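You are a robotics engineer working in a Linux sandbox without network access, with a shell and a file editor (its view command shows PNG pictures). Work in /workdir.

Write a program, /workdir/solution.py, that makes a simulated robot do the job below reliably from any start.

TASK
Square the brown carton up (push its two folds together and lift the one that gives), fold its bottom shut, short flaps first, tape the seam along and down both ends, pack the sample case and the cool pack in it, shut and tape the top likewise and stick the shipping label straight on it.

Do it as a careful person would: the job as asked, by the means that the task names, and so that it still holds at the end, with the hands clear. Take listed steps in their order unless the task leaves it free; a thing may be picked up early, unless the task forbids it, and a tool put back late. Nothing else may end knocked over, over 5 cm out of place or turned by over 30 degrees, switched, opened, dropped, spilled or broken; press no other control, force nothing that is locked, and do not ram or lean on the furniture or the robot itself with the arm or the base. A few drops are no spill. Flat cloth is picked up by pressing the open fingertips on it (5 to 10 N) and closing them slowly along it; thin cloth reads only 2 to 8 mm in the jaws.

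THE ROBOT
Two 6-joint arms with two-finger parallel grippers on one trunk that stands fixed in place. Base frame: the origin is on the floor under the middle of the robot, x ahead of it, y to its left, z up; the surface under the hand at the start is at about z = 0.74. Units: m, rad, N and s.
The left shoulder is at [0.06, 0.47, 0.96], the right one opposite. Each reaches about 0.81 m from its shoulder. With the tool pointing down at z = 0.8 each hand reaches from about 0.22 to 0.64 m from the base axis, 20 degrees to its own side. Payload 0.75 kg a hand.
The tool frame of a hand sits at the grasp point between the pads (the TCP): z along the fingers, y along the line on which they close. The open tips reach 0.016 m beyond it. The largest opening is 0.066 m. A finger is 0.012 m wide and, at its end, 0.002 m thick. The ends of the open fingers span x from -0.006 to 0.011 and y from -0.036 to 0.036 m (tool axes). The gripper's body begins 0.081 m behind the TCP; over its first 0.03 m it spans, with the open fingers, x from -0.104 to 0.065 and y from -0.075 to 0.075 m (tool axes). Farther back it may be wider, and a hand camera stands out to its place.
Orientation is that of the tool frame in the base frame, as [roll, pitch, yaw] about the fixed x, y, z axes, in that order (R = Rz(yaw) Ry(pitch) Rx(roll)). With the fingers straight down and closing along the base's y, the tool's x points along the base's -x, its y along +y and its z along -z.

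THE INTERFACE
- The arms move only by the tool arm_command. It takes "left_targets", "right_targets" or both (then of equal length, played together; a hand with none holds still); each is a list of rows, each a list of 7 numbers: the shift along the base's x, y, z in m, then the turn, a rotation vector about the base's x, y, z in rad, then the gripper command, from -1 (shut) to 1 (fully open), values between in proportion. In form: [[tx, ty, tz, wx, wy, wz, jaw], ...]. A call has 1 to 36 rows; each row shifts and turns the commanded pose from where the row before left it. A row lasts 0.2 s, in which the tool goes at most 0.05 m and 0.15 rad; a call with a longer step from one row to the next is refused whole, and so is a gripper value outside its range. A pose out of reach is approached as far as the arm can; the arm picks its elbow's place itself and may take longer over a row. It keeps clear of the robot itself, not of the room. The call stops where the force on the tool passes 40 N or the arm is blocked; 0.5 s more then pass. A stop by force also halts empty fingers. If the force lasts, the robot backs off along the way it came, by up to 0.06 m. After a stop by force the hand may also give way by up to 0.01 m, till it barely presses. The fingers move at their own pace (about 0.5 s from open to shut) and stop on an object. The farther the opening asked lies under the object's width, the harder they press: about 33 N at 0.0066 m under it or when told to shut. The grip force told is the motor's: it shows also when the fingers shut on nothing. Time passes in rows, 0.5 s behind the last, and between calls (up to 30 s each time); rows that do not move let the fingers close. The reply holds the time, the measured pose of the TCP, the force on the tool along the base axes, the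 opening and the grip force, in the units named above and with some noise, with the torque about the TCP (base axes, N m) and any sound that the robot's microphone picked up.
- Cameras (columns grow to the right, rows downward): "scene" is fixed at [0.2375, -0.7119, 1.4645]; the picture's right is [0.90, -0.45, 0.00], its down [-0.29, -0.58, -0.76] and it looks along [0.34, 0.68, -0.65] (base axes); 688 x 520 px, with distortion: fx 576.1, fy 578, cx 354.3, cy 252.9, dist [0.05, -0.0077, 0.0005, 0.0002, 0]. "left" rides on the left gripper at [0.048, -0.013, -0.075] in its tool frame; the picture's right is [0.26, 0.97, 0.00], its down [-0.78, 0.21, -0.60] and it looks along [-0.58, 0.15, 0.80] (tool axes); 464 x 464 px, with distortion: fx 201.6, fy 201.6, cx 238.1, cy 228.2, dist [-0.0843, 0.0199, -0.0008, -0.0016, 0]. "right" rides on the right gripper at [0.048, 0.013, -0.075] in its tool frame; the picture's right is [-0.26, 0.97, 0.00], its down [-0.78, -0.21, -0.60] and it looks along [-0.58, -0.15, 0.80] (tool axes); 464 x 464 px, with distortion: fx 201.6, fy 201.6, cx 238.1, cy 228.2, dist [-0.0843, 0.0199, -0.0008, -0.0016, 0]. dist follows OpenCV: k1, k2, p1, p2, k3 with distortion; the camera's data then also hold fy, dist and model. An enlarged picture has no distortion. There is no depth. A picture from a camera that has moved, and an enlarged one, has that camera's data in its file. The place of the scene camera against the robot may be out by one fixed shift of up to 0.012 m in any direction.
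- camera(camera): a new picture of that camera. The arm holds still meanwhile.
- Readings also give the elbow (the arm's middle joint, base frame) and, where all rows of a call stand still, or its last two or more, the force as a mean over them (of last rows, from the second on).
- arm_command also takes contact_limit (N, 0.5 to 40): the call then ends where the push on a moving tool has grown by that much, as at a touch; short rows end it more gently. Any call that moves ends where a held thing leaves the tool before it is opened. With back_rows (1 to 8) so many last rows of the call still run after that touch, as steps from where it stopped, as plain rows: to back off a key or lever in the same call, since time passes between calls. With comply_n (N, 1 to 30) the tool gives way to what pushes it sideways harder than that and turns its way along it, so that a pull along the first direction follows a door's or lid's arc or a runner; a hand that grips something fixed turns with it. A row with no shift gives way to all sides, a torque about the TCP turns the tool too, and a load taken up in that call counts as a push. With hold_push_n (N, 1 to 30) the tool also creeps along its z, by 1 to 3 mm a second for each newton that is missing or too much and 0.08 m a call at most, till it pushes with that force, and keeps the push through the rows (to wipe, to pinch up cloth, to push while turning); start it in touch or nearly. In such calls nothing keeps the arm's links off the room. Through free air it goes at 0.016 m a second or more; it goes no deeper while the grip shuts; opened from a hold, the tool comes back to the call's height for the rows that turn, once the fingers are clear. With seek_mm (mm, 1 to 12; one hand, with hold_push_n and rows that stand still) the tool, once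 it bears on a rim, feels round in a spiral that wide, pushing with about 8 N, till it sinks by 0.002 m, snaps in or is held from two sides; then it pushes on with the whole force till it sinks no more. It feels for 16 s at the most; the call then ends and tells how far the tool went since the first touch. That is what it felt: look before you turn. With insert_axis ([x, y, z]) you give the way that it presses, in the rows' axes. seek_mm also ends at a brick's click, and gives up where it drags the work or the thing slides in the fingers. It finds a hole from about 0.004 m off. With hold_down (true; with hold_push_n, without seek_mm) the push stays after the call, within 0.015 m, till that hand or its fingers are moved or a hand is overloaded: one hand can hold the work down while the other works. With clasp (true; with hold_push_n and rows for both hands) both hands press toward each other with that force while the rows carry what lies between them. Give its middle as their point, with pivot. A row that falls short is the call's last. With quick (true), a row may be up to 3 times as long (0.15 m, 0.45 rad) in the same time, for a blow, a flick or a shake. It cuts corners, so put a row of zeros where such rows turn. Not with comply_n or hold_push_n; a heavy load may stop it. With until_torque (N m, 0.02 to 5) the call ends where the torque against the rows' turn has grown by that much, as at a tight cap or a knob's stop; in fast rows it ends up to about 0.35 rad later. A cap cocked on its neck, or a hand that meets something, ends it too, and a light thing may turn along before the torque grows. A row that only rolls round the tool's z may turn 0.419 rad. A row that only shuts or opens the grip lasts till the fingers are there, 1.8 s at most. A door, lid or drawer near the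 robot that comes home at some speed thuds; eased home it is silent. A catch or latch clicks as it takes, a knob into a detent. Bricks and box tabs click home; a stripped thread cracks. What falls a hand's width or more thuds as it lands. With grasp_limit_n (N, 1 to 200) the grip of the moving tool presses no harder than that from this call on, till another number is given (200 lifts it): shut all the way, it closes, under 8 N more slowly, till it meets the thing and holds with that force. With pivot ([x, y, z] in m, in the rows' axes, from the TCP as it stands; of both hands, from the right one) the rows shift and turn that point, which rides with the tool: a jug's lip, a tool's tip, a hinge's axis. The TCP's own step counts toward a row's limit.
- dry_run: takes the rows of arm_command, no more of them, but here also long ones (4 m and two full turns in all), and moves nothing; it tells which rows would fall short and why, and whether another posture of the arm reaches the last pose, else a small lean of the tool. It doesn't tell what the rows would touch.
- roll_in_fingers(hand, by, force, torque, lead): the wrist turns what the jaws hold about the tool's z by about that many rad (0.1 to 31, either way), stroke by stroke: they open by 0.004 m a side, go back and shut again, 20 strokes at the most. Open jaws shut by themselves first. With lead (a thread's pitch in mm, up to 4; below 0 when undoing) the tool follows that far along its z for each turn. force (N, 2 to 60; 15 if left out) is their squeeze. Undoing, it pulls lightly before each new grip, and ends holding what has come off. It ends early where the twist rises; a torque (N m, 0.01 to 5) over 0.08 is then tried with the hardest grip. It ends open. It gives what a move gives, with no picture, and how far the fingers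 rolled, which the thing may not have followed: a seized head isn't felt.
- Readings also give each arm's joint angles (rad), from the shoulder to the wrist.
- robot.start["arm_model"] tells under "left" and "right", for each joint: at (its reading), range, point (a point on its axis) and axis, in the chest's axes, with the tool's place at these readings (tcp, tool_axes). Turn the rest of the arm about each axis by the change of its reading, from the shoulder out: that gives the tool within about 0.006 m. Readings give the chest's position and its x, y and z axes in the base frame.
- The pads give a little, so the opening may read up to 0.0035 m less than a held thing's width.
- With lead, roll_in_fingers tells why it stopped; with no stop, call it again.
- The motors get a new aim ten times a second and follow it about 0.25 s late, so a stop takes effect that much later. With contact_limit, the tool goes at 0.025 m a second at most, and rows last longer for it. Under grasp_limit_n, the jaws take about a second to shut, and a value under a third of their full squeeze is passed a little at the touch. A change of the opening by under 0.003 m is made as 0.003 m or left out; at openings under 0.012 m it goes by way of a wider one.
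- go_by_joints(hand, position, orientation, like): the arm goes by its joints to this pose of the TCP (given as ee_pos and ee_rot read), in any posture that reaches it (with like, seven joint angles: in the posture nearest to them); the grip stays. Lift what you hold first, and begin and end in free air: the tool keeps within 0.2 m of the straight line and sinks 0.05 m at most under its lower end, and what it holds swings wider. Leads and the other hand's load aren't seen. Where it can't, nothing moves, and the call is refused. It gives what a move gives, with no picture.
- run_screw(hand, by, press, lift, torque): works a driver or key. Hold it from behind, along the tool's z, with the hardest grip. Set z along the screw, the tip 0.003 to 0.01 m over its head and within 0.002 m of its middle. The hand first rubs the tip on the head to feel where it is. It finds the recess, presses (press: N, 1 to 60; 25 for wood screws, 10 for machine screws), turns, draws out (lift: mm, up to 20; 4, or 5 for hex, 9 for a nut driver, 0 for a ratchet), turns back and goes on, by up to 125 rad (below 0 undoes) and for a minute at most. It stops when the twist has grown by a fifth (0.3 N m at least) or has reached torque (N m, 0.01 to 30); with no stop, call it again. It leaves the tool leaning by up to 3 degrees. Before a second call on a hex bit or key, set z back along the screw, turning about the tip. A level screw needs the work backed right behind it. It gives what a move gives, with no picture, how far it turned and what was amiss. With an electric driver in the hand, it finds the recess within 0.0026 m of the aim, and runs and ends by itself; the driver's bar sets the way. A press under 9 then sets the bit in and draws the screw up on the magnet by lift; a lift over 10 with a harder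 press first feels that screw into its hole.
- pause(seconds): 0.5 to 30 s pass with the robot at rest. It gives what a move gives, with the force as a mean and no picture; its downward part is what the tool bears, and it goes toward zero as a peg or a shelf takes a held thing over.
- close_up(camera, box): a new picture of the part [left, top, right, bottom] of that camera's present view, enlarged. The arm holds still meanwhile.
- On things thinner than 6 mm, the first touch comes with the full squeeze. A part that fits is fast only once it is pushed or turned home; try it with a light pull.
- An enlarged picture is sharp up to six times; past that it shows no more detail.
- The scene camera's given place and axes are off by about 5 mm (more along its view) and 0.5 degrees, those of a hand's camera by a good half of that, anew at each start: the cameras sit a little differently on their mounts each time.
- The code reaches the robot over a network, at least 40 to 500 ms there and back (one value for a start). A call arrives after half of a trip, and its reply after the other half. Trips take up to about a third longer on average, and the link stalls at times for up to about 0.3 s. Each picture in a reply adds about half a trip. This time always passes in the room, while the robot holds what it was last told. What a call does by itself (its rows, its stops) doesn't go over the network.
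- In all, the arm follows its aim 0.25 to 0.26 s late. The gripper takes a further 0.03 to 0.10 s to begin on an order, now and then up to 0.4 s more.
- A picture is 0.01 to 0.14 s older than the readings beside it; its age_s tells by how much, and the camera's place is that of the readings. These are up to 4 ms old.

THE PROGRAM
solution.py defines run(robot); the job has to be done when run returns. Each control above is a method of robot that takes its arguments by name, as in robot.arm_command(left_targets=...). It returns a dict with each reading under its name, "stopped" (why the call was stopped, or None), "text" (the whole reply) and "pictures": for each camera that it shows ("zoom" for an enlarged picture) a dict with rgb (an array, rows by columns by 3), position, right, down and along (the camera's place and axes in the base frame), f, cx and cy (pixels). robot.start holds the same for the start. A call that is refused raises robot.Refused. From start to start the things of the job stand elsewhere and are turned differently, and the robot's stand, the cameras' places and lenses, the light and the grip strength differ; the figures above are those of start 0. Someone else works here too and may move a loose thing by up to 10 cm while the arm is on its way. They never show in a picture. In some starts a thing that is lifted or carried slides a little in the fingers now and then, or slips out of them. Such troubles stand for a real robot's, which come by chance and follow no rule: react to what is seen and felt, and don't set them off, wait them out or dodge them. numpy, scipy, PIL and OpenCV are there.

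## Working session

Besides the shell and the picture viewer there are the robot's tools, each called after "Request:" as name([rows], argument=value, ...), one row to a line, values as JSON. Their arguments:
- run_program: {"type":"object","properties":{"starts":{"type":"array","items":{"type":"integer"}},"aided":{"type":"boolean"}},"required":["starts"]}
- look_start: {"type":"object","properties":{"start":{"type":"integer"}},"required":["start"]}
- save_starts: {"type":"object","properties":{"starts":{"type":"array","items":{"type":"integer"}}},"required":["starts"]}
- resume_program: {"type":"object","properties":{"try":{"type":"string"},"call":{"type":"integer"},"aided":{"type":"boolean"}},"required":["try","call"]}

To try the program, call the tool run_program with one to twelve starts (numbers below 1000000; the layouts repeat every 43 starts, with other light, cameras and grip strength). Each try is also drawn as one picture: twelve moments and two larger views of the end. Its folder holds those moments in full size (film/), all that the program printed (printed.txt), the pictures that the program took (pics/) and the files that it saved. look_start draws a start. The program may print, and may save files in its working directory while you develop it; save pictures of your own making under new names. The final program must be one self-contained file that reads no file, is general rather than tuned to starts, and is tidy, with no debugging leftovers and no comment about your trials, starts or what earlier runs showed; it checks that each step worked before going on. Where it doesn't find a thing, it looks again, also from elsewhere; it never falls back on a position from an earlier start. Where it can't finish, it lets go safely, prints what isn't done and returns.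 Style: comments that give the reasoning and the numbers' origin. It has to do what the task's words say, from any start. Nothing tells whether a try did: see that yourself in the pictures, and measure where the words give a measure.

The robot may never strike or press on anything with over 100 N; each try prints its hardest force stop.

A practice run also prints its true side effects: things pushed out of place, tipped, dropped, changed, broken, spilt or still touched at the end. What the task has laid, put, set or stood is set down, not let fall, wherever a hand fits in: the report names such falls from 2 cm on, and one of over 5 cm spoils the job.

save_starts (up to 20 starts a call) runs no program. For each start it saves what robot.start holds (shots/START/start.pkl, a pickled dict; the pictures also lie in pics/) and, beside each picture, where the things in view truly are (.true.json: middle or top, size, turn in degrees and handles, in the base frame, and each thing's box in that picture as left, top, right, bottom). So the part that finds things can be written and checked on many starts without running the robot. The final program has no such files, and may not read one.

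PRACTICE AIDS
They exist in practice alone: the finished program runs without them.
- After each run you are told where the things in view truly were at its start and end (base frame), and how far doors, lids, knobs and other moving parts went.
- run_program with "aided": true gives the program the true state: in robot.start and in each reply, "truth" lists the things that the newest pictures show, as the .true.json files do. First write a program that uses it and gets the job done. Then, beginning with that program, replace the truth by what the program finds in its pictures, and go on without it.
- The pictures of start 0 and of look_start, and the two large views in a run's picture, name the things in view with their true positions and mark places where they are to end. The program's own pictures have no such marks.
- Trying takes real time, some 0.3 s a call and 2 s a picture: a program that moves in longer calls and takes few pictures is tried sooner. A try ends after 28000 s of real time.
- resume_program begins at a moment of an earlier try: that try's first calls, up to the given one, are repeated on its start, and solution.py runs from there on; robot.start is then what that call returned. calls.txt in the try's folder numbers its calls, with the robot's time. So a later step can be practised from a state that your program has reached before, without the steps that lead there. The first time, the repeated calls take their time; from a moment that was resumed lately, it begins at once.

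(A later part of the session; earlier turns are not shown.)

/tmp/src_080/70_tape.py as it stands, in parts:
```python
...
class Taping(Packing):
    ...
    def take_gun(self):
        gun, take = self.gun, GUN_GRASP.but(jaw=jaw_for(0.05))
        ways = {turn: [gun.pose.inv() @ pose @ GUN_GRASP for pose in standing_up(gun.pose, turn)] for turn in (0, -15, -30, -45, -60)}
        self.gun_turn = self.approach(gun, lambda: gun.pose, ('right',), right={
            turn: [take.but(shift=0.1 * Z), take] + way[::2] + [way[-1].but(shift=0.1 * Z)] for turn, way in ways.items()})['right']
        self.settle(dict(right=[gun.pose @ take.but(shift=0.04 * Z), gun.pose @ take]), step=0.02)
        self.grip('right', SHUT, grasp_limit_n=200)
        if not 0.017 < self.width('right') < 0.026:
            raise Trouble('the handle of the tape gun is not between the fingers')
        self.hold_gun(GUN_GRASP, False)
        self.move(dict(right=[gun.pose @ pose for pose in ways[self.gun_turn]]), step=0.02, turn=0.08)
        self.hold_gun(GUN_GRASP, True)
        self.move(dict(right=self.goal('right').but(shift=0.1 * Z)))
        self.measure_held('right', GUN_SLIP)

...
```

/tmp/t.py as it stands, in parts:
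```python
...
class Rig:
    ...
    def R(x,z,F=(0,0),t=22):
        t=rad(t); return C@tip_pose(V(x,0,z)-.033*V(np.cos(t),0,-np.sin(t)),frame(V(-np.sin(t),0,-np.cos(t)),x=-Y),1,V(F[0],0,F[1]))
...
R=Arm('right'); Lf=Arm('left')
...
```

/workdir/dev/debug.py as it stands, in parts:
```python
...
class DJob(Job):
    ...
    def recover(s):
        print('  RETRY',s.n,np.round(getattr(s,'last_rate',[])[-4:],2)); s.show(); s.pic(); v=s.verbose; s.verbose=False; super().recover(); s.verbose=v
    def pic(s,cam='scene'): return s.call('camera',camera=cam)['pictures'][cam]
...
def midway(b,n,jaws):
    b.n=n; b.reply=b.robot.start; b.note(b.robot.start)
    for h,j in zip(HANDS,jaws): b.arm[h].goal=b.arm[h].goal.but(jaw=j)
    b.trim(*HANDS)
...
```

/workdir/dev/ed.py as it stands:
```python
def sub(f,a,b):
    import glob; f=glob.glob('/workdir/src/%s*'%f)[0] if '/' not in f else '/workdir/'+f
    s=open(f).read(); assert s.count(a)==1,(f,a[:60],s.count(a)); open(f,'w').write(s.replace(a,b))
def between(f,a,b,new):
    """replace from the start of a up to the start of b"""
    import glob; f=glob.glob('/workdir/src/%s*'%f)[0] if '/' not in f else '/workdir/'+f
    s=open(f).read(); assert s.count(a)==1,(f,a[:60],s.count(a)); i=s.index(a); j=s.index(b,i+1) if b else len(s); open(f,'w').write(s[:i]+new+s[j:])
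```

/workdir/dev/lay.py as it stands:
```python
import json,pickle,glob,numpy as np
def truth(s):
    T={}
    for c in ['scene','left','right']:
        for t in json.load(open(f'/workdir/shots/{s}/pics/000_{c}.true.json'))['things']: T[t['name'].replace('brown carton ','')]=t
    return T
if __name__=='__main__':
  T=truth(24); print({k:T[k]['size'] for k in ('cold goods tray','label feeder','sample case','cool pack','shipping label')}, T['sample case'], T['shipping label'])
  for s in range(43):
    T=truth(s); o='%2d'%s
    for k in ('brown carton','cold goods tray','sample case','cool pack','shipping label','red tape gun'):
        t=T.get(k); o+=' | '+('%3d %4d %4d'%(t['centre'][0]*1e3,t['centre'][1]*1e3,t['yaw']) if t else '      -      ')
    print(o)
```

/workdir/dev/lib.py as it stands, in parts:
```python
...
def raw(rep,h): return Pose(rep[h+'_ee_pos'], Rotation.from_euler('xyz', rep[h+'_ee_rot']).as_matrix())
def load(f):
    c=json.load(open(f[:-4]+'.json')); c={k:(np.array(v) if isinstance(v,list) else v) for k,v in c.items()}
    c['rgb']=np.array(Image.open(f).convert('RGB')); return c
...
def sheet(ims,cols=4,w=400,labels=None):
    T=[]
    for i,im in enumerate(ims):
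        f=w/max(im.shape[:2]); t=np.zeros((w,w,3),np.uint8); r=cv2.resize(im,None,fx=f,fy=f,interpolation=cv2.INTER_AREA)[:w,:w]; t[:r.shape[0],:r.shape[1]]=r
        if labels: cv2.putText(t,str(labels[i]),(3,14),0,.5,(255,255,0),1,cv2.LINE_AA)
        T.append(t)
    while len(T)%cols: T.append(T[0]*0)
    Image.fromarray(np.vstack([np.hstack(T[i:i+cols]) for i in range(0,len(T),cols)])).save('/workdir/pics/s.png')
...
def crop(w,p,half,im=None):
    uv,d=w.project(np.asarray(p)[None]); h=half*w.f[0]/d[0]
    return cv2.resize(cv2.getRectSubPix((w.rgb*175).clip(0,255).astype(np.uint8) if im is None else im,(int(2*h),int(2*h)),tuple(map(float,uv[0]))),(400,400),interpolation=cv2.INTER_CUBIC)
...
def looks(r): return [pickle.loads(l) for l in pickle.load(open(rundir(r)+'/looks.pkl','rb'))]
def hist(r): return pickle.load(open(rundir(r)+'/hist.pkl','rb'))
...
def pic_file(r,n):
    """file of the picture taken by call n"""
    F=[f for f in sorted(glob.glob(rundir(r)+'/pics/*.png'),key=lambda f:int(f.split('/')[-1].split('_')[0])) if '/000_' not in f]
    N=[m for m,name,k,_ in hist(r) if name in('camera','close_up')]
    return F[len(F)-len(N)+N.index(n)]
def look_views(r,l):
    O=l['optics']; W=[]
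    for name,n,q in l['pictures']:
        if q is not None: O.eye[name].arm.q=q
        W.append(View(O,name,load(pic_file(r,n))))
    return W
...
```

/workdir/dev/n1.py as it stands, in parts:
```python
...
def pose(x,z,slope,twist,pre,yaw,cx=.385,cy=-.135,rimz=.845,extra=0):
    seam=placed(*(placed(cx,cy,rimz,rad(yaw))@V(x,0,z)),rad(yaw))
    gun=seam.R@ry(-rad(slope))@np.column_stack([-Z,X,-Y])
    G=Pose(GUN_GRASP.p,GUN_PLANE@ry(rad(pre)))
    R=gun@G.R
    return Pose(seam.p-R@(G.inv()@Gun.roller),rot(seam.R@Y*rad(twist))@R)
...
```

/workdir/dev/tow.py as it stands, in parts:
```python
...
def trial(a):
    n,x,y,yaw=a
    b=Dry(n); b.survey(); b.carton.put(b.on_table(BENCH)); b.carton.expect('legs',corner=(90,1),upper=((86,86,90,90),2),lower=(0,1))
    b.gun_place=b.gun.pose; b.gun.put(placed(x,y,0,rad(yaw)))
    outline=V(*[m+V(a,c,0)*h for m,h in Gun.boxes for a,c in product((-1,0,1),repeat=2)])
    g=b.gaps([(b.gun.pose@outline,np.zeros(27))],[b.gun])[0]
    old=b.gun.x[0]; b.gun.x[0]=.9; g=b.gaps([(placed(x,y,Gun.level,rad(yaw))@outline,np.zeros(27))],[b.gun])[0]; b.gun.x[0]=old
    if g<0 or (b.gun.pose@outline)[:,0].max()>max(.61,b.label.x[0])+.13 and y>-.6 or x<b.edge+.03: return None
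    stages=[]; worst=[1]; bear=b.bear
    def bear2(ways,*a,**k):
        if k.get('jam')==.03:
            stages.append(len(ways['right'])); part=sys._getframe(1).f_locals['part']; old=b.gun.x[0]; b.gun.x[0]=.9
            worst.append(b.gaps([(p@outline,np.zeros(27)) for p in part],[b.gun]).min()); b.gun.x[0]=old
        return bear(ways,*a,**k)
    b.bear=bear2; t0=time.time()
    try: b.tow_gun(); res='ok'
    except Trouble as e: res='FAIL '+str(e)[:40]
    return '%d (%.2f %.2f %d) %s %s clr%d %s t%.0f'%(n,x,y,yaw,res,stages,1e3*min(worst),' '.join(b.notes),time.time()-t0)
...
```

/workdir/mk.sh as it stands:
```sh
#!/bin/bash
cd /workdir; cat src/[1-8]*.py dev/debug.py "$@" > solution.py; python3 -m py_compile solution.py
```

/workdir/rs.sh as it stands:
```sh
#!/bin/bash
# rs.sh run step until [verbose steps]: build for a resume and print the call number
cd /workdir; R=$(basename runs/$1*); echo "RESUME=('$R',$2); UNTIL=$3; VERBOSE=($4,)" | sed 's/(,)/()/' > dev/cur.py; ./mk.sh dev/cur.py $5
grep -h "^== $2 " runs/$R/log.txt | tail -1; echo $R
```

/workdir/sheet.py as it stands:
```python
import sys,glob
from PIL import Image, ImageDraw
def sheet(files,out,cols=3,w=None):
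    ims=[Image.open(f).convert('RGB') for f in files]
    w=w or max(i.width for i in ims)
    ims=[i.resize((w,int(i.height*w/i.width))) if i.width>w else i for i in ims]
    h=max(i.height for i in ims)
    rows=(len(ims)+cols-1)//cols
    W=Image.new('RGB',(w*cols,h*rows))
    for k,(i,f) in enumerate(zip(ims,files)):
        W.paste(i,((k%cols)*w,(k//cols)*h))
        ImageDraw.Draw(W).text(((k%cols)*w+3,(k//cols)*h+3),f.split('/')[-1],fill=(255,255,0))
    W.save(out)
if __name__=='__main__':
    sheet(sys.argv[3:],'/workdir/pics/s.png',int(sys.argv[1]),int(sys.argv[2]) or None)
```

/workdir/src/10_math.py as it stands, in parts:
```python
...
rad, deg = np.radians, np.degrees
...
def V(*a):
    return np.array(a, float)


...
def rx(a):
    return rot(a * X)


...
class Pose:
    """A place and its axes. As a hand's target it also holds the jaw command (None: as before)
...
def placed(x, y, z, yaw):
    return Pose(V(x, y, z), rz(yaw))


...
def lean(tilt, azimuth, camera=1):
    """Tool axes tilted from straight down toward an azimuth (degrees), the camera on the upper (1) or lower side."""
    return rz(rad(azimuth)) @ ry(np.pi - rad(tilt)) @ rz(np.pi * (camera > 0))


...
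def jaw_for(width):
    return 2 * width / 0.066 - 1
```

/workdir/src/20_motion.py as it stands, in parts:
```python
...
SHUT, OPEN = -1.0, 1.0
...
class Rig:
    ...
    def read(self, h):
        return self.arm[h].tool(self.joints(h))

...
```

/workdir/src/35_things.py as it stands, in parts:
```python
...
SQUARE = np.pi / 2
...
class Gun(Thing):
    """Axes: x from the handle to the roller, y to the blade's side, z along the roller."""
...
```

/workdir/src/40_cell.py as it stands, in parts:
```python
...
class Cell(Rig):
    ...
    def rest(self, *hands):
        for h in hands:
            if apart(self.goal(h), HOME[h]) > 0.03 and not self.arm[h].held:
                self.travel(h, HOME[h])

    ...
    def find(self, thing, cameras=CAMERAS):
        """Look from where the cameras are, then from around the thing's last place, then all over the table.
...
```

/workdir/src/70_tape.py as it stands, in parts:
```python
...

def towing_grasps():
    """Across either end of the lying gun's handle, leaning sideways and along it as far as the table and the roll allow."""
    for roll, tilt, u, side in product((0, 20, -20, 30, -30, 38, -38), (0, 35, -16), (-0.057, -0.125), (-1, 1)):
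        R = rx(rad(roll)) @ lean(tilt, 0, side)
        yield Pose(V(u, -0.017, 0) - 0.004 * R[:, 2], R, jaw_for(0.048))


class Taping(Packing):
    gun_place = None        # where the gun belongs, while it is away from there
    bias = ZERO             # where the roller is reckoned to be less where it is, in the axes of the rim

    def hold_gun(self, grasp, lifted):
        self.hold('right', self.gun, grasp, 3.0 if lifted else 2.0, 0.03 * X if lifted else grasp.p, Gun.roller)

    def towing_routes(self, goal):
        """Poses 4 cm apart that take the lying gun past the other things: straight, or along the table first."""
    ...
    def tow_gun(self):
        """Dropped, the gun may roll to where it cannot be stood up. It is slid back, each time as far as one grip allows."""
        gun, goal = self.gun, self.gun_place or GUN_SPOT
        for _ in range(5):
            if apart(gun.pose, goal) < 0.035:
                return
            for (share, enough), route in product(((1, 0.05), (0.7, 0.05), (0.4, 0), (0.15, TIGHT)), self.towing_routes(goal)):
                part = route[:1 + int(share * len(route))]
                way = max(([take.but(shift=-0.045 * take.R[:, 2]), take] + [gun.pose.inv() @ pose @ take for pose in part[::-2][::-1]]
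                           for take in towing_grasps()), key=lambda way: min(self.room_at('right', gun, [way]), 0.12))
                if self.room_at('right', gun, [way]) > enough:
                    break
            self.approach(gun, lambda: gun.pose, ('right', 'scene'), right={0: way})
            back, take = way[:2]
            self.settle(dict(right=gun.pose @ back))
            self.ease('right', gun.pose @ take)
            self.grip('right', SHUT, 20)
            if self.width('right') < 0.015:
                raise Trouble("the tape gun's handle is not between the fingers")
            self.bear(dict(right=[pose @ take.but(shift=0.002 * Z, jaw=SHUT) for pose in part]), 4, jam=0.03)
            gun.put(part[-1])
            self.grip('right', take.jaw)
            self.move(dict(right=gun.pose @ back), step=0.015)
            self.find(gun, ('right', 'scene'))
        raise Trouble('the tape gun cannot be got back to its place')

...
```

```bash
cd /workdir && cat > /tmp/t3.py <<'E'
exec(open('/workdir/dev/lib.py').read())
for run,a,b in (('102_start2024',314,324),('096_start2024',200,225),('096_start2024',305,316)):
    print(run)
    for n,name,k,r in hist(run):
        if a<=n<=b and 'right_grip_width' in r and name!='camera':
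            print(n,name,len(k.get('right_targets',[])),'t%.1f'%r['t'],'w%.1f'%(1e3*r['right_grip_width']),'g%.1f'%r['right_gripper_force'],np.round(r['right_ee_pos'],3),'T',np.round(raw(r,'right').R.T@V(*r['right_wrist_torque']),2))
E
python3 /tmp/t3.py; grep -n "held" runs/096_start2024/log.txt | cut -c1-140; ls runs/102_start2024/pics | head -20
```

```text
102_start2024
316 arm_command 12 t446.4 w24.6 g24.0 [ 0.46 -0.48  1.13] T [-0.01 -0.11  0.31]
320 arm_command 0 t449.6 w24.6 g23.8 [ 0.46 -0.48  1.14] T [ 0.   -0.06  0.3 ]
322 arm_command 0 t452.1 w24.6 g24.0 [ 0.46 -0.48  1.14] T [-0.01 -0.09  0.29]
323 arm_command 5 t454.7 w0.0 g18.4 [ 0.46 -0.48  1.03] T [-0.07  0.11 -0.02]
096_start2024
200 arm_command 2 t285.5 w0.0 g18.9 [ 0.38 -0.16  0.93] T [ 0.14  0.05 -0.02]
201 pause 0 t296.0 w0.0 g18.8 [ 0.38 -0.16  0.93] T [0.02 0.07 0.01]
202 arm_command 12 t299.1 w0.0 g19.0 [ 0.38 -0.23  1.01] T [-0.09  0.06  0.03]
206 arm_command 0 t306.1 w0.0 g18.3 [ 0.37 -0.23  1.01] T [-0.06  0.05  0.03]
207 arm_command 24 t311.6 w49.7 g0.0 [ 0.41 -0.52  0.87] T [-0.03 -0.16  0.02]
210 arm_command 2 t313.1 w49.7 g0.1 [ 0.41 -0.52  0.81] T [-0.06  0.11  0.05]
211 arm_command 1 t313.9 w49.7 g0.1 [ 0.41 -0.52  0.81] T [ 0.05 -0.11 -0.02]
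212 arm_command 1 t314.7 w49.7 g0.1 [ 0.41 -0.52  0.81] T [-0.06  0.07  0.03]
215 arm_command 2 t316.2 w49.7 g0.0 [ 0.41 -0.52  0.8 ] T [-0.06  0.07  0.04]
216 arm_command 2 t317.2 w49.7 g0.1 [ 0.41 -0.52  0.79] T [-0.08  0.13  0.05]
217 arm_command 2 t318.2 w49.7 g0.0 [ 0.41 -0.52  0.78] T [-0.05  0.11  0.05]
218 arm_command 2 t319.2 w49.7 g0.0 [ 0.41 -0.52  0.77] T [-0.05  0.09  0.04]
219 arm_command 2 t320.2 w49.7 g0.4 [ 0.41 -0.52  0.76] T [-0.12  0.02 -0.01]
220 arm_command 1 t321.0 w49.7 g0.3 [ 0.41 -0.52  0.76] T [-0.11  0.   -0.03]
221 arm_command 1 t321.8 w49.7 g0.2 [ 0.41 -0.52  0.76] T [-0.04 -0.19  0.01]
222 arm_command 1 t322.6 w49.7 g0.2 [ 0.41 -0.52  0.76] T [0.05 0.07 0.01]
223 arm_command 1 t324.1 w21.6 g24.1 [ 0.41 -0.52  0.76] T [-0.12  0.12  0.02]
224 arm_command 25 t329.8 w21.9 g24.0 [ 0.48 -0.49  0.9 ] T [ 0.11 -0.05 -0.28]
225 arm_command 2 t330.8 w21.9 g24.1 [ 0.48 -0.49  0.94] T [ 0.05 -0.03  0.31]
096_start2024
305 arm_command 2 t424.5 w26.7 g23.2 [ 0.14 -0.11  1.02] T [ 0.01 -0.17  1.14]
306 arm_command 2 t425.5 w26.9 g23.4 [ 0.14 -0.11  1.01] T [-0.03 -0.1   1.15]
307 arm_command 5 t427.1 w26.9 g23.8 [ 0.17 -0.11  1.05] T [-0.26  0.16  0.81]
308 arm_command 9 t429.6 w26.0 g23.9 [ 0.18 -0.11  1.06] T [-0.03 -0.05  0.24]
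309 arm_command 12 t432.6 w25.8 g24.1 [ 0.18 -0.11  1.19] T [0.03 0.15 0.24]
310 arm_command 0 t435.4 w25.8 g24.1 [ 0.18 -0.11  1.2 ] T [0.01 0.13 0.24]
311 arm_command 0 t438.6 w25.8 g24.0 [ 0.18 -0.11  1.2 ] T [-0.01  0.06  0.2 ]
314 arm_command 18 t443.5 w0.0 g17.4 [ 0.47 -0.43  1.04] T [-0.06  0.01 -0.  ]
316 arm_command 1 t444.9 w65.8 g0.0 [ 0.47 -0.43  1.04] T [-0.03  0.1  -0.01]
115:  [226] held 0.76/105 d[-11 -1 -3] [0 0 0] est[219 -390 -129] s48 true[215 -387 -129] s47 o-8/-8 T0.31 w22
126:  [240] held 0.92/109 d[-1 0 0] [1 0 0] est[141 -6 -51] s-1 true[140 -3 -50] s-1 o1/0 T0.11 w22
135:  [249] held 0.77/86 d[1 0 -2] [-1 0 -1] est[125 -7 -48] s2 true[123 6 -53] s2 o3/0 T-0.13 w22
152:  [264] held 0.78/101 d[-16 0 1] [0 5 0] est[128 16 4] s1 true[126 15 6] s1 o5/5 T0.14 w22
171:  [284] held 0.83/96 d[1 1 -1] [-1 0 1] est[-134 -3 5] s52 true[-140 -3 3] s53 o-0/-1 T0.36 w22
182:  [295] held 0.74/89 d[0 0 0] [0 0 0] est[-114 1 -15] s54 true[-120 0 -18] s54 o0/0 T0.51 w22
203:  STOP 314 stopped in row 17 (right hand): the held thing left the tool; the commanded pose is now the measured one
205:Could not lay the tape gun aside: stopped in row 17 (right hand): the held thing left the tool; the commanded pose is now the measured o
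260:  [475] held 0.85/69 d[1 0 6] [0 0 0] 
265:  [503] held 1.00/122 d[1 -1 2] [0 1 0] 
272:  [531] held 1.00/104 d[0 0 -1] [0 0 0] 
277:  [559] held 0.99/126 d[0 -1 0] [0 0 0] 
356_scene.json
356_scene.png
358_scene.json
358_scene.png
359_left.json
359_left.png
360_right.json
360_right.png
362_left.json
362_left.png
365_scene.json
365_scene.png
369_scene.json
369_scene.png
370_left.json
370_left.png
371_right.json
371_right.png
373_left.json
373_left.png
```

```bash
cd /workdir && python3 - <<'E'
exec(open('/workdir/dev/lib.py').read())
H=[(n,k['camera']) for n,name,k,r in hist('102_start2024') if name=='camera' and n<323]; print(H)
F=[pic_file('102_start2024',n) for n,c in H if c in('right','scene')]
F+=[pic_file('096_start2024',n) for n in (226,295)]
print(F)
sheet([load(f)['rgb'] for f in F],3,520)
E
```

```text
[(315, 'scene'), (317, 'scene'), (318, 'left'), (319, 'right'), (321, 'left')]
['/workdir/runs/102_start2024/pics/356_scene.png', '/workdir/runs/102_start2024/pics/358_scene.png', '/workdir/runs/102_start2024/pics/360_right.png', '/workdir/runs/096_start2024/pics/251_right.png', '/workdir/runs/096_start2024/pics/324_right.png']
```

View /workdir/pics/s.png

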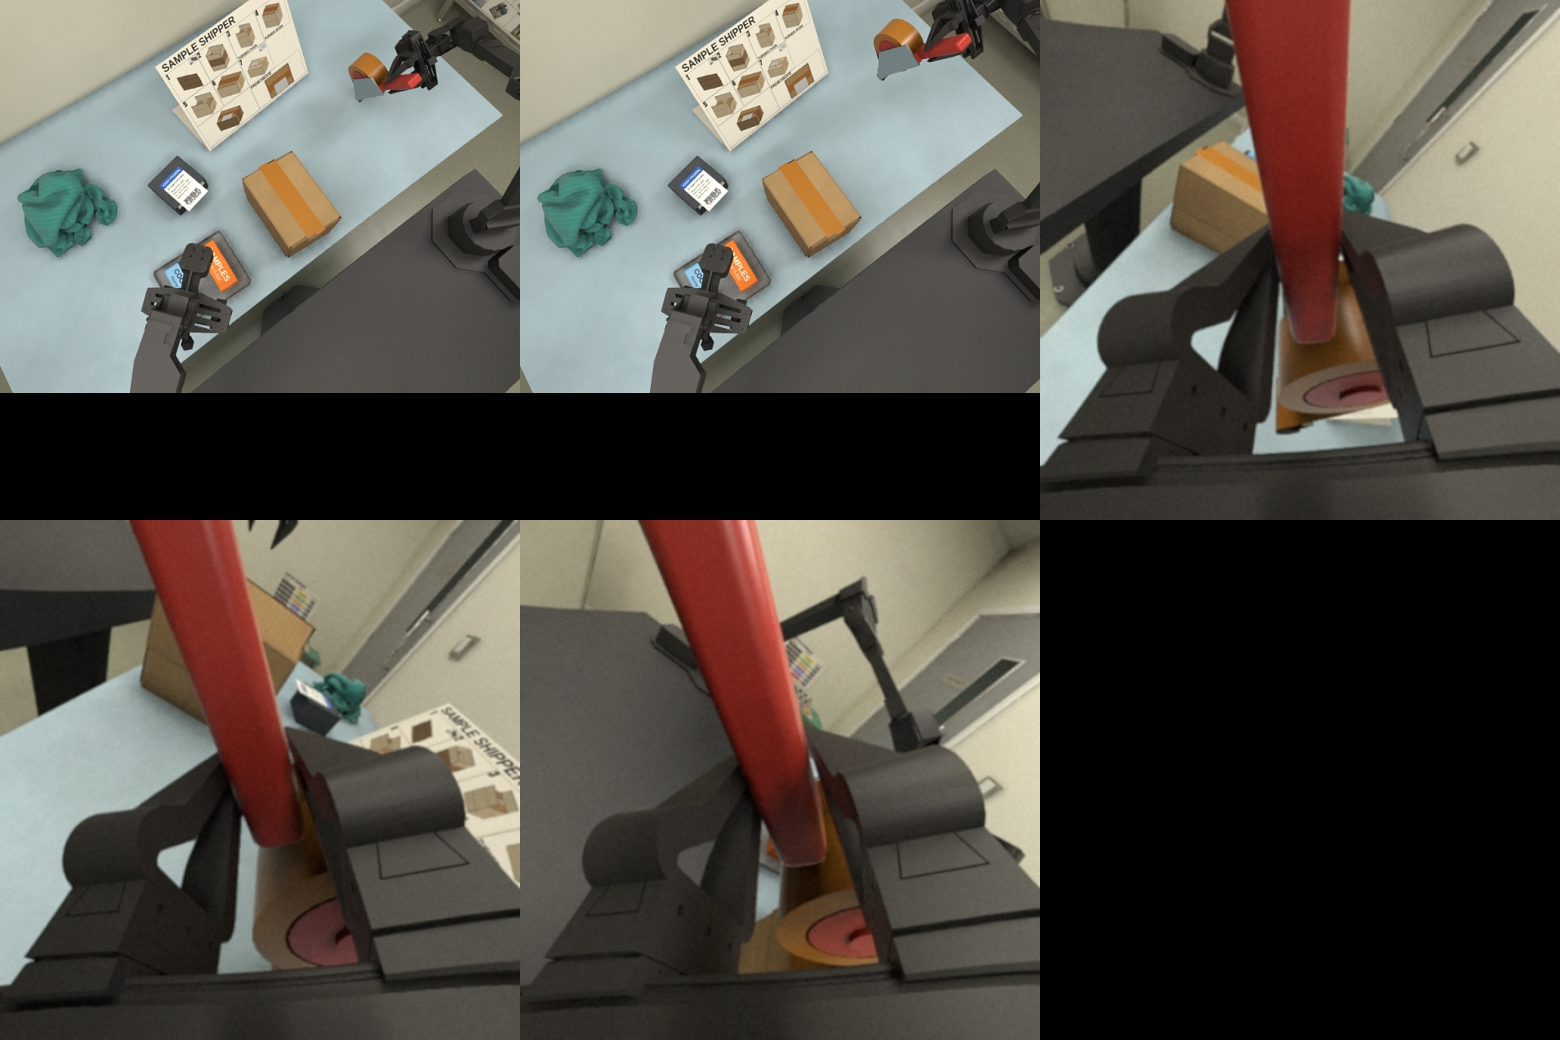

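```bash
cd /workdir && python3 - <<'E'
exec(open('/workdir/dev/lib.py').read())
ims=[]
for r,k in (('098_start2062',0),('096_start2024',0)):
    L=[l for l in looks(r) if l['thing'].name=='tape gun' and l['ok']]
    for l in L[1:3]:
        for w in look_views(r,l):
            if w.eye.name!='left' and len(ims)<6 and len(l['pictures'])<4:
                ims.append(crop(w,l['thing'].pose@V(.09,-.02,0),.11))
sheet(ims,3,500)
E
```

```text
(no output)
```

View /workdir/pics/s.png

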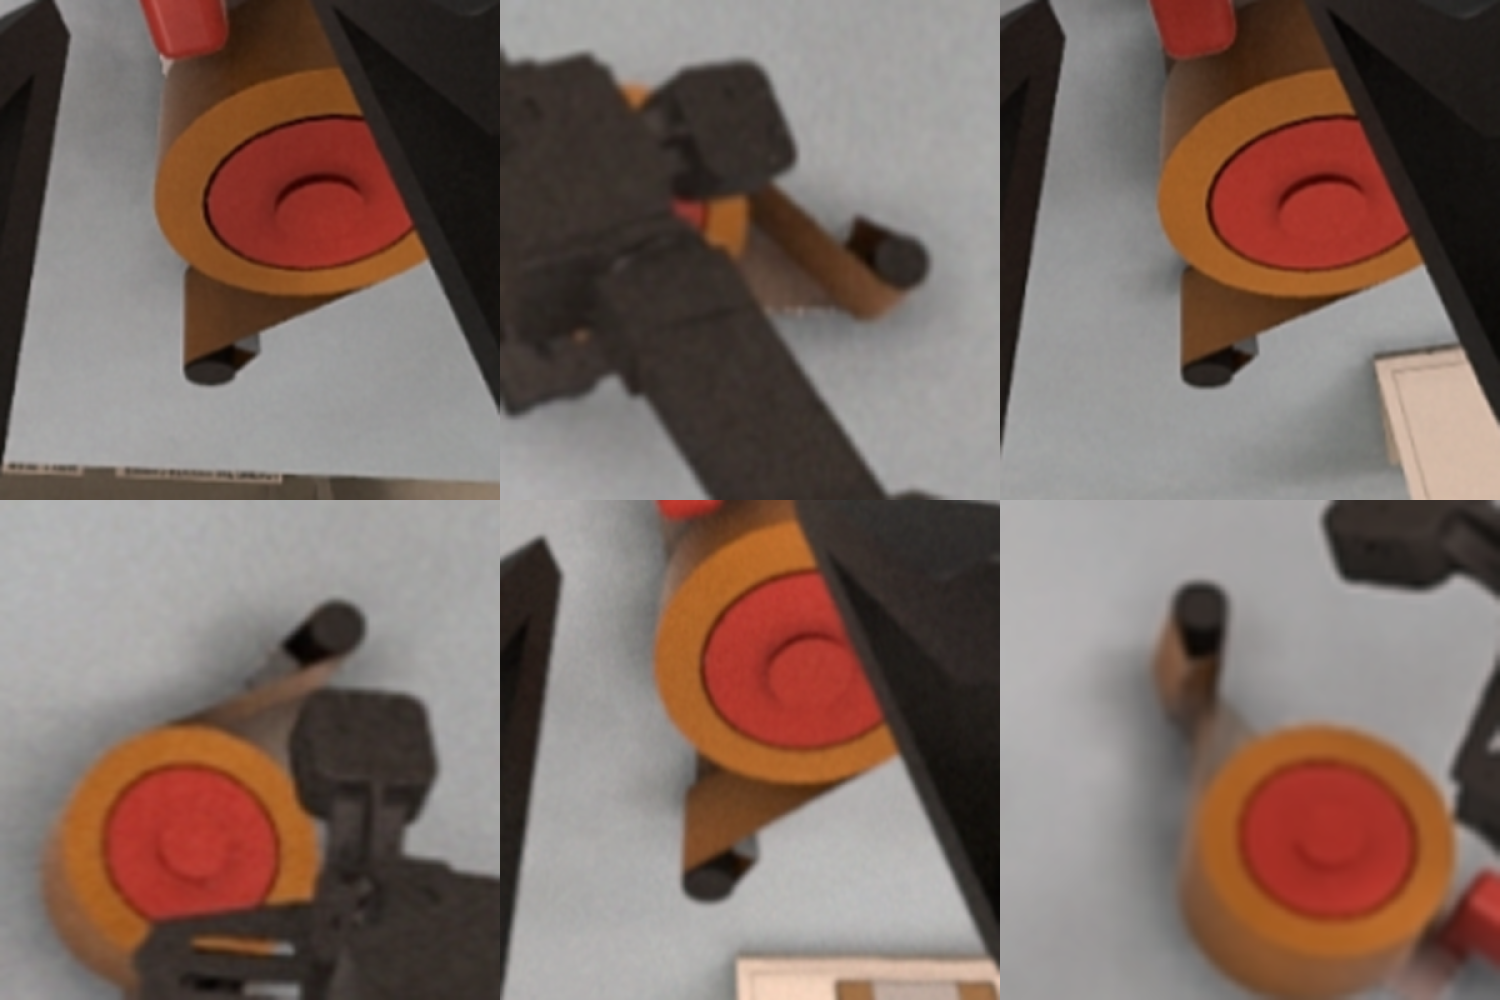

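```bash
cd /workdir && python3 - <<'E'
exec(open('/workdir/dev/ed.py').read())
between('70','def towing_grasps():','class Taping(Packing):','''def towing_grasps():
    """Across either end of the lying gun's handle, or else its roller, leaning as far as the table and the roll allow."""
    handle = product((0, 20, -20, 30, -30, 38, -38), (0, 35, -16), [placed(u, -0.017, 0, 0) for u in (-0.057, -0.125)], (-1, 1))
    roller = product((0, 20, -20), (0, 30, -30), [placed(*Gun.roller + 0.016 * Z, SQUARE)], (-1, 1))
    for roll, tilt, part, side in [*handle, *roller]:
        R = rx(rad(roll)) @ lean(tilt, 0, side)
        yield part @ Pose(-0.004 * R[:, 2], R, jaw_for(0.048))


''')
sub('70',"the tape gun's handle is not between the fingers","the tape gun is not between the fingers")
E
grep -n "def towing_grasps" -A12 src/70_tape.py; sed -i 's/A=\[(41,/A=[(3,.734,-.356,-157),(41,/' dev/tow.py; sed -i 's/if g<0 or (b.gun.pose@outline)\[:,0\].max()>max(.61,b.label.x\[0\])+.13 and y>-.6 or/if g<0 or/' dev/tow.py;  time OMP_NUM_THREADS=1 timeout 500 python3 dev/tow.py 3 30
```

```text
34:def towing_grasps():
35-    """Across either end of the lying gun's handle, or else its roller, leaning as far as the table and the roll allow."""
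36-    handle = product((0, 20, -20, 30, -30, 38, -38), (0, 35, -16), [placed(u, -0.017, 0, 0) for u in (-0.057, -0.125)], (-1, 1))
37-    roller = product((0, 20, -20), (0, 30, -30), [placed(*Gun.roller + 0.016 * Z, SQUARE)], (-1, 1))
38-    for roll, tilt, part, side in [*handle, *roller]:
39-        R = rx(rad(roll)) @ lean(tilt, 0, side)
40-        yield part @ Pose(-0.004 * R[:, 2], R, jaw_for(0.048))
41-
42-
43-class Taping(Packing):
44-    gun_place = None        # where the gun belongs, while it is away from there
45-    bias = ZERO             # where the roller is reckoned to be less where it is, in the axes of the rim
46-
3 (0.73 -0.36 -157) ok [16] clr23  t3
41 (0.64 -0.49 -96) ok [10] clr23  t2
3 (0.67 -0.20 -89) ok [19] clr23  t4
11 (0.58 -0.64 -39) ok [9] clr23  t2
6 (0.48 -0.43 31) ok [5] clr23  t2
7 (0.68 -0.53 53) ok [10] clr23  t2
31 (0.56 -0.52 -179) ok [11] clr23  t3
3 (0.38 -0.51 141) ok [7] clr23  t2
41 (0.51 -0.40 98) ok [8] clr23  t2
20 (0.57 -0.47 -147) ok [11] clr23  t3
0 (0.62 -0.43 93) ok [10] clr23  t2
29 (0.65 -0.65 125) ok [11] clr23  t2
28 (0.47 -0.62 71) ok [10] clr23  t2
14 (0.66 -0.58 126) ok [15] clr20  t3
41 (0.69 -0.19 104) ok [15] clr23  t3
8 (0.38 -0.39 125) ok [8] clr15  t2
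24 (0.57 -0.58 16) ok [7] clr23  t1
41 (0.57 -0.69 64) ok [12] clr23  t2
27 (0.52 -0.27 60) ok [8] clr-7  t2
15 (0.49 -0.35 -108) ok [10] clr23  t1
21 (0.60 -0.46 -172) ok [14] clr23  t3
real	0m27.966s
user	0m51.817s
sys	0m0.391s
```

```bash
cd /workdir && tail -2 runs/102_start2024/calls.txt; sed -n 323p runs/102_start2024/calls.txt; cat > dev/x3.py <<'E'
def before(b): midway(b,323,(OPEN,SHUT)); b.recover()
E
./rs.sh 096_start2024 6 7 6 dev/x3.py
```

```text
375 571.3 s arm_command
376 572.6 s close_up
323 454.7 s arm_command
== 6 lay the tape gun aside (call 313, t 439, real 1167)
096_start2024
```

Request:
resume_program(try="102_start2024", call=323, aided=true)

```text
start 2024: the program ran to its end; ended at 481 s after 22 calls; force stops 0; side effects: none; picture: runs/103_start2024/film.png
truly, at the start (base frame, m): brown carton middle [0.416, -0.114, 0.742], turned -87.0 degrees; sample case middle [0.388, 0.117, 0.771], turned 177.0 degrees; brown carton inside top [0.371, -0.117, 0.816], turned -87.0 degrees; cool pack middle [0.394, 0.221, 0.761], turned 177.0 degrees; shipping label middle [0.615, 0.072, 0.815], turned -77.0 degrees; brown carton back bottom flap middle [0.337, -0.264, 0.751], turned to 0.0 degrees (shut 90.0, open 0.0); brown carton back wall middle [0.424, -0.259, 0.751], turned to 178.0 degrees (shut 90.0, open 0.0); brown carton front bottom flap middle [0.328, -0.12, 0.742], turned to 0.0 degrees (shut 90.0, open 0.0); brown carton left bottom flap middle [0.33, -0.087, 0.748], turned to 0.0 degrees (shut 90.0, open 0.0); brown carton left wall middle [0.414, -0.082, 0.748], turned to 2.0 degrees (shut 90.0, open 0.0); brown carton back top flap middle [0.512, -0.254, 0.751], turned to 0.0 degrees (shut 90.0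, open 0.0); brown carton front top flap middle [0.503, -0.109, 0.742], turned to 0.0 degrees (shut 90.0, open 0.0); brown carton left top flap middle [0.497, -0.077, 0.748], turned to 0.0 degrees (shut 90.0, open 0.0); cold goods tray middle [0.391, 0.169, 0.748], turned 177.0 degrees; red tape gun middle [0.441, -0.491, 0.769], turned 16.0 degrees
truly, at the end (base frame, m): brown carton middle [0.388, -0.203, 0.864], turned -3.0 degrees; sample case middle [0.388, 0.117, 0.771], turned 177.0 degrees; brown carton inside top [0.392, -0.129, 0.909], turned -3.0 degrees; cool pack middle [0.394, 0.221, 0.761], turned 177.0 degrees; shipping label middle [0.615, 0.072, 0.815], turned -77.0 degrees; red tape gun middle [0.431, -0.487, 0.769], turned 20.0 degrees; brown carton back wall middle [0.402, -0.055, 0.864], turned to 92.6 degrees (shut 90.0, open 0.0); brown carton back bottom flap middle [0.4, -0.092, 0.914], turned to 90.4 degrees (shut 90.0, open 0.0); cold goods tray middle [0.391, 0.169, 0.748], turned 177.0 degrees; brown carton left bottom flap middle [0.325, -0.127, 0.909], turned to 92.6 degrees (shut 90.0, open 0.0); brown carton left wall middle [0.288, -0.124, 0.864], turned to 87.4 degrees (shut 90.0, open 0.0); brown carton back top flap middle [0.402, -0.056, 0.776], turned to 1.9 degrees (shut 90.0, open 0.0); brown carton front bottom flap middle [0.39, -0.166, 0.914], turned to 90.3 degrees (shut 90.0, open 0.0); brown carton right bottom flap middle [0.465, -0.131, 0.91], turned to 91.6 degrees (shut 90.0, open 0.0); brown carton left top flap middle [0.288, -0.124, 0.78], turned to 0.0 degrees (shut 90.0, open 0.0); brown carton right wall middle [0.502, -0.134, 0.864], turned to 87.4 degrees (shut 90.0, open 0.0)
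truly, parts that move: brown carton back bottom flap turns from 90 (shut) to 0 (open) degrees: 0 at the start, 0 to 90.4 on the way, 90.4 at the end; brown carton back wall turns from 90 (shut) to 0 (open) degrees: 178 at the start, 92.6 to 178 on the way, 92.6 at the end; brown carton front bottom flap turns from 90 (shut) to 0 (open) degrees: 0 at the start, 0 to 90.3 on the way, 90.3 at the end; brown carton left bottom flap turns from 90 (shut) to 0 (open) degrees: 0 at the start, 0 to 92.6 on the way, 92.6 at the end; brown carton left wall turns from 90 (shut) to 0 (open) degrees: 2 at the start, 2 to 87.4 on the way, 87.4 at the end; brown carton back top flap turns from 90 (shut) to 0 (open) degrees: 0 at the start, 0 to 1.9 on the way, 1.9 at the end; brown carton front top flap turns from 90 (shut) to 0 (open) degrees: 0 at the start, 0 to 0 on the way, -0 at the end; brown carton left top flap turns from 90 (shut) to 0 (open) degrees: 0 at the start, 0 to 0 on the way, 0 at the end
```

```bash
cd /workdir; grep -v "saw carton" runs/103_start2024/log.txt | cut -c1-150 | head -20; grep -h "held" runs/09[256]_*/log.txt | grep " est" | sed 's/.* d\[\([-0-9]*\) .*/\1/' | sort -n | uniq -c | tr '\n' ';'
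```

```text
  RETRY 323 [0.24 0.25 0.25 0.25]
  [323]  |l[309 175 1039] e[0 0 0] F[1 -1 -2] w66 |r[458 -483 1016] e[0 0 0] F[0 0 -2] w26 C[388 -203 864] y-3 t90 bb:90 bt:1 bw:87 fb:90 lb:92 rb:91 
== 6 lay the tape gun aside (call 331, t 464, real 10)
  [333] held 0.99/144 d[-7 -1 2] [2 5 14] est[171 -382 -91] s34 true[168 -380 -89] s34 o-6/-7 T0.30 w26
  [334] mv est[210 -390 -138] s49 true[205 -389 -138] s48 o-8/-9 T0.33 w26 
  [335] mv est[216 -391 -135] s49 true[211 -388 -135] s49 o-8/-9 T0.32 w26 
  [336] mv est[214 -389 -136] s49 true[211 -387 -133] s50 o-8/-8 T0.32 w26 
  [337] mv est[212 -390 -156] s49 true[209 -388 -155] s49 o-8/-9 T0.31 w26 
  [338] mv est[213 -358 -141] s90 true[196 -318 -148] s88 o32/20 T0.10 w22 
  [339] held 1.00/133 d[0 0 0] [0 2 -12] est[199 -313 -149] s87 true[196 -318 -148] s88 o32/32 T0.10 w22
  [340] mv est[210 -350 -145] s90 true[204 -346 -147] s89 o23/21 T-0.13 w22 
  [341] mv |r[376 -529 767] e[-1 2 2] F[1 0 -3] w55 C[388 -203 864] y-3 t90 bb:90 bt:1 bw:87 fb:90 lb:92 rb:91 
  [342] mv |r[376 -529 867] e[0 1 2] F[0 -1 -4] w55 C[388 -203 864] y-3 t90 bb:90 bt:1 bw:87 fb:90 lb:92 rb:91 
  [344] saw tape gun rs 0.93/191 [432 -490] 20 e[1 -3 0] -0.1
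== 7 tip the carton on its end (call 345, t 481, real 24)
      1 -16;      1 -12;      4 -11;      4 -10;      7 -9;      5 -8;     15 -7;     15 -6;     27 -5;     27 -4;     32 -3;     31 -2;     62 -1;    131 0;     30 1;      5 2;
```

```bash
cd /workdir && cat > dev/x3.py <<'E'
def before(b):
    global towing_grasps
    home=b.gun.pose; full=towing_grasps; b.find(b.gun)
    b.gun_place=placed(.53,-.45,Gun.level,rad(-160)); b.tow_gun()
    b.verbose=True
    towing_grasps=lambda: [g for g in full() if g.p[0]>.1]
    b.gun_place=placed(.70,-.47,Gun.level,rad(-170)); b.tow_gun(); b.rest('right'); b.pic()
    towing_grasps=full
    b.gun_place=home; b.tow_gun()
E
./rs.sh 096_start2062 5 5 6 dev/x3.py
```

```text
== 5 tape the bottom (call 178, t 286, real 768)
096_start2062
```

Request:
resume_program(try="096_start2062", call=178, aided=true)

```text
start 2062: the program ran to its end; ended at 345 s after 45 calls; force stops 0; side effects: tape gun is still touched; picture: runs/104_start2062/film.png
truly, at the start (base frame, m): brown carton middle [0.367, -0.128, 0.742], turned -90.0 degrees; sample case middle [0.414, 0.12, 0.771], turned -90.0 degrees; brown carton inside top [0.322, -0.128, 0.816], turned -90.0 degrees; cool pack middle [0.31, 0.12, 0.761], turned -90.0 degrees; shipping label middle [0.536, 0.09, 0.815], turned -90.0 degrees; brown carton back wall middle [0.367, -0.273, 0.751], turned to 178.0 degrees (shut 90.0, open 0.0); brown carton back bottom flap middle [0.28, -0.273, 0.751], turned to 0.0 degrees (shut 90.0, open 0.0); brown carton back top flap middle [0.455, -0.273, 0.751], turned to 0.0 degrees (shut 90.0, open 0.0); brown carton left wall middle [0.367, -0.095, 0.748], turned to 2.0 degrees (shut 90.0, open 0.0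); brown carton front bottom flap middle [0.279, -0.128, 0.742], turned to 0.0 degrees (shut 90.0, open 0.0); brown carton left bottom flap middle [0.283, -0.095, 0.748], turned to 0.0 degrees (shut 90.0, open 0.0); brown carton front top flap middle [0.455, -0.128, 0.742], turned to 0.0 degrees (shut 90.0, open 0.0); brown carton left top flap middle [0.451, -0.095, 0.748], turned to 0.0 degrees (shut 90.0, open 0.0); cold goods tray middle [0.362, 0.12, 0.748], turned -90.0 degrees; red tape gun middle [0.407, -0.5, 0.769], turned 0.0 degrees; label feeder middle [0.562, 0.09, 0.777], turned -90.0 degrees
truly, at the end (base frame, m): brown carton middle [0.38, -0.21, 0.864], turned -2.0 degrees; sample case middle [0.414, 0.12, 0.771], turned -90.0 degrees; brown carton inside top [0.382, -0.136, 0.909], turned -2.0 degrees; cool pack middle [0.31, 0.12, 0.761], turned -90.0 degrees; shipping label middle [0.536, 0.09, 0.815], turned -90.0 degrees; red tape gun middle [0.536, -0.456, 0.769], turned -155.0 degrees; brown carton back bottom flap middle [0.39, -0.091, 0.937], turned to 53.1 degrees (shut 90.0, open 0.0); cold goods tray middle [0.362, 0.12, 0.748], turned -90.0 degrees; brown carton back wall middle [0.391, -0.062, 0.864], turned to 92.7 degrees (shut 90.0, open 0.0); brown carton front bottom flap middle [0.38, -0.182, 0.938], turned to 50.9 degrees (shut 90.0, open 0.0); brown carton left bottom flap middle [0.315, -0.135, 0.909], turned to 93.0 degrees (shut 90.0, open 0.0); brown carton left top flap middle [0.278, -0.133, 0.78], turned to 0.0 degrees (shut 90.0, open 0.0); brown carton left wall middle [0.278, -0.133, 0.864], turned to 87.3 degrees (shut 90.0, open 0.0); brown carton right bottom flap middle [0.455, -0.137, 0.909], turned to 93.2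 degrees (shut 90.0, open 0.0); brown carton back top flap middle [0.391, -0.062, 0.776], turned to 0.5 degrees (shut 90.0, open 0.0); label feeder middle [0.562, 0.09, 0.777], turned -90.0 degrees
truly, parts that move: brown carton back wall turns from 90 (shut) to 0 (open) degrees: 178 at the start, 92.7 to 178 on the way, 92.7 at the end; brown carton back bottom flap turns from 90 (shut) to 0 (open) degrees: 0 at the start, 0 to 53.1 on the way, 53.1 at the end; brown carton back top flap turns from 90 (shut) to 0 (open) degrees: 0 at the start, 0 to 0.5 on the way, 0.5 at the end; brown carton left wall turns from 90 (shut) to 0 (open) degrees: 2 at the start, 2 to 87.3 on the way, 87.3 at the end; brown carton front bottom flap turns from 90 (shut) to 0 (open) degrees: 0 at the start, 0 to 50.9 on the way, 50.9 at the end; brown carton left bottom flap turns from 90 (shut) to 0 (open) degrees: 0 at the start, 0 to 93 on the way, 93 at the end; brown carton front top flap turns from 90 (shut) to 0 (open) degrees: 0 at the start, 0 to 0.4 on the way, 0.4 at the end; brown carton left top flap turns from 90 (shut) to 0 (open) degrees: 0 at the start, 0 to 0 on the way, 0 at the end
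```

```bash
cd /workdir; cut -c1-110 runs/104_start2062/log.txt | head -40; python3 sheet.py 3 500 $(ls runs/104_start2062/pics/*.png | tail -3)
```

```text
  [181] saw tape gun slr 0.99/79 [412 -501] 0 e[5 -1 0] 0.4
  [185] saw tape gun rs 0.88/215 [411 -501] 0 e[4 -1 0] 0.2
  approach {'r': (0, 19)}
  [208] saw tape gun rs 0.86/163 [530 -452] -159 e[4 -1 0] -0.2
  [211] saw tape gun rs 0.89/76 [531 -452] -159 e[5 -1 0] 0.3
  approach {'r': (0, 25)}
  [212] mv |r[380 -457 834] e[0 -1 0] F[4 -1 -3] w48 C[380 -210 864] y-2 t90 bb:53 bw:87 fb:50 lb:93 rb:93 
  [213] mv |r[378 -456 823] e[-2 1 1] F[0 0 3] w48 C[380 -210 864] y-2 t90 bb:53 bw:87 fb:50 lb:93 rb:93 
  [214] mv |r[378 -456 811] e[-2 1 0] F[0 0 2] w48 C[380 -210 864] y-2 t90 bb:53 bw:87 fb:50 lb:93 rb:93 
  [215] mv |r[379 -456 800] e[-2 1 0] F[1 1 2] w48 C[380 -210 864] y-2 t90 bb:53 bw:87 fb:50 lb:93 rb:93 
  [216] mv |r[379 -456 789] e[-2 1 0] F[0 0 2] w48 C[380 -210 864] y-2 t90 bb:53 bw:87 fb:50 lb:93 rb:93 
  [217] mv |r[379 -456 789] e[-2 1 0] F[1 1 2] w48 C[380 -210 864] y-2 t90 bb:53 bw:87 fb:50 lb:93 rb:93 
  [218] mv |r[379 -457 788] e[-2 0 -1] F[-3 0 1] w48 C[380 -210 864] y-2 t90 bb:53 bw:87 fb:50 lb:93 rb:93 
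  [219] mv |r[383 -457 789] e[2 0 0] F[0 0 0] w48 C[380 -210 864] y-2 t90 bb:53 bw:87 fb:50 lb:93 rb:93 
  [220] mv |r[384 -455 790] e[3 2 1] F[-2 0 -1] w0 C[380 -210 864] y-2 t90 bb:53 bw:87 fb:50 lb:93 rb:93 
TROUBLE 220 the tape gun is not between the fingers [ 0.12 -0.04 -0.04  0.25  0.25  0.25]
  [220]  |l[304 175 1036] e[-2 3 2] F[1 0 0] w66 |r[384 -455 790] e[3 2 1] F[-2 0 -1] w0 C[380 -210 864] y-2 t
```

View /workdir/pics/s.png

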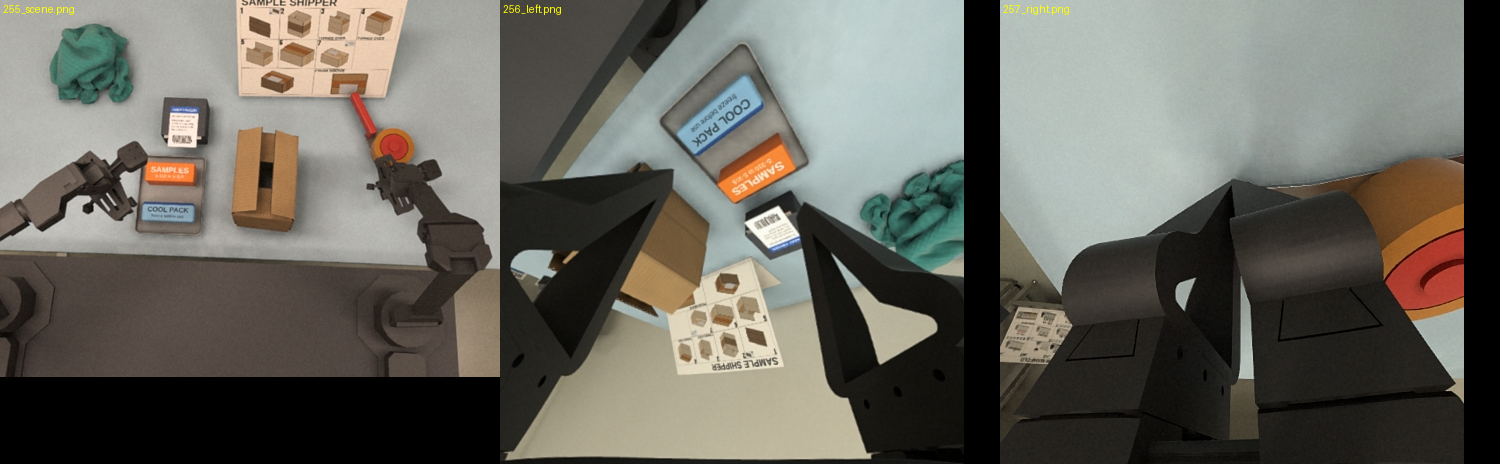

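```bash
cd /workdir && python3 - <<'E'
exec(open('/workdir/dev/ed.py').read())
sub('70',"[placed(*Gun.roller + 0.016 * Z, SQUARE)]","[placed(*Gun.roller, SQUARE)]")
sub('70',"yield part @ Pose(-0.004 * R[:, 2], R, jaw_for(0.048))","yield part @ Pose(R @ V(-0.004, 0, -0.004), R, jaw_for(0.048))      # the pads' middle is 4 mm toward the camera")
E
./rs.sh 096_start2062 5 5 6 dev/x3.py
```

```text
== 5 tape the bottom (call 178, t 286, real 768)
096_start2062
```

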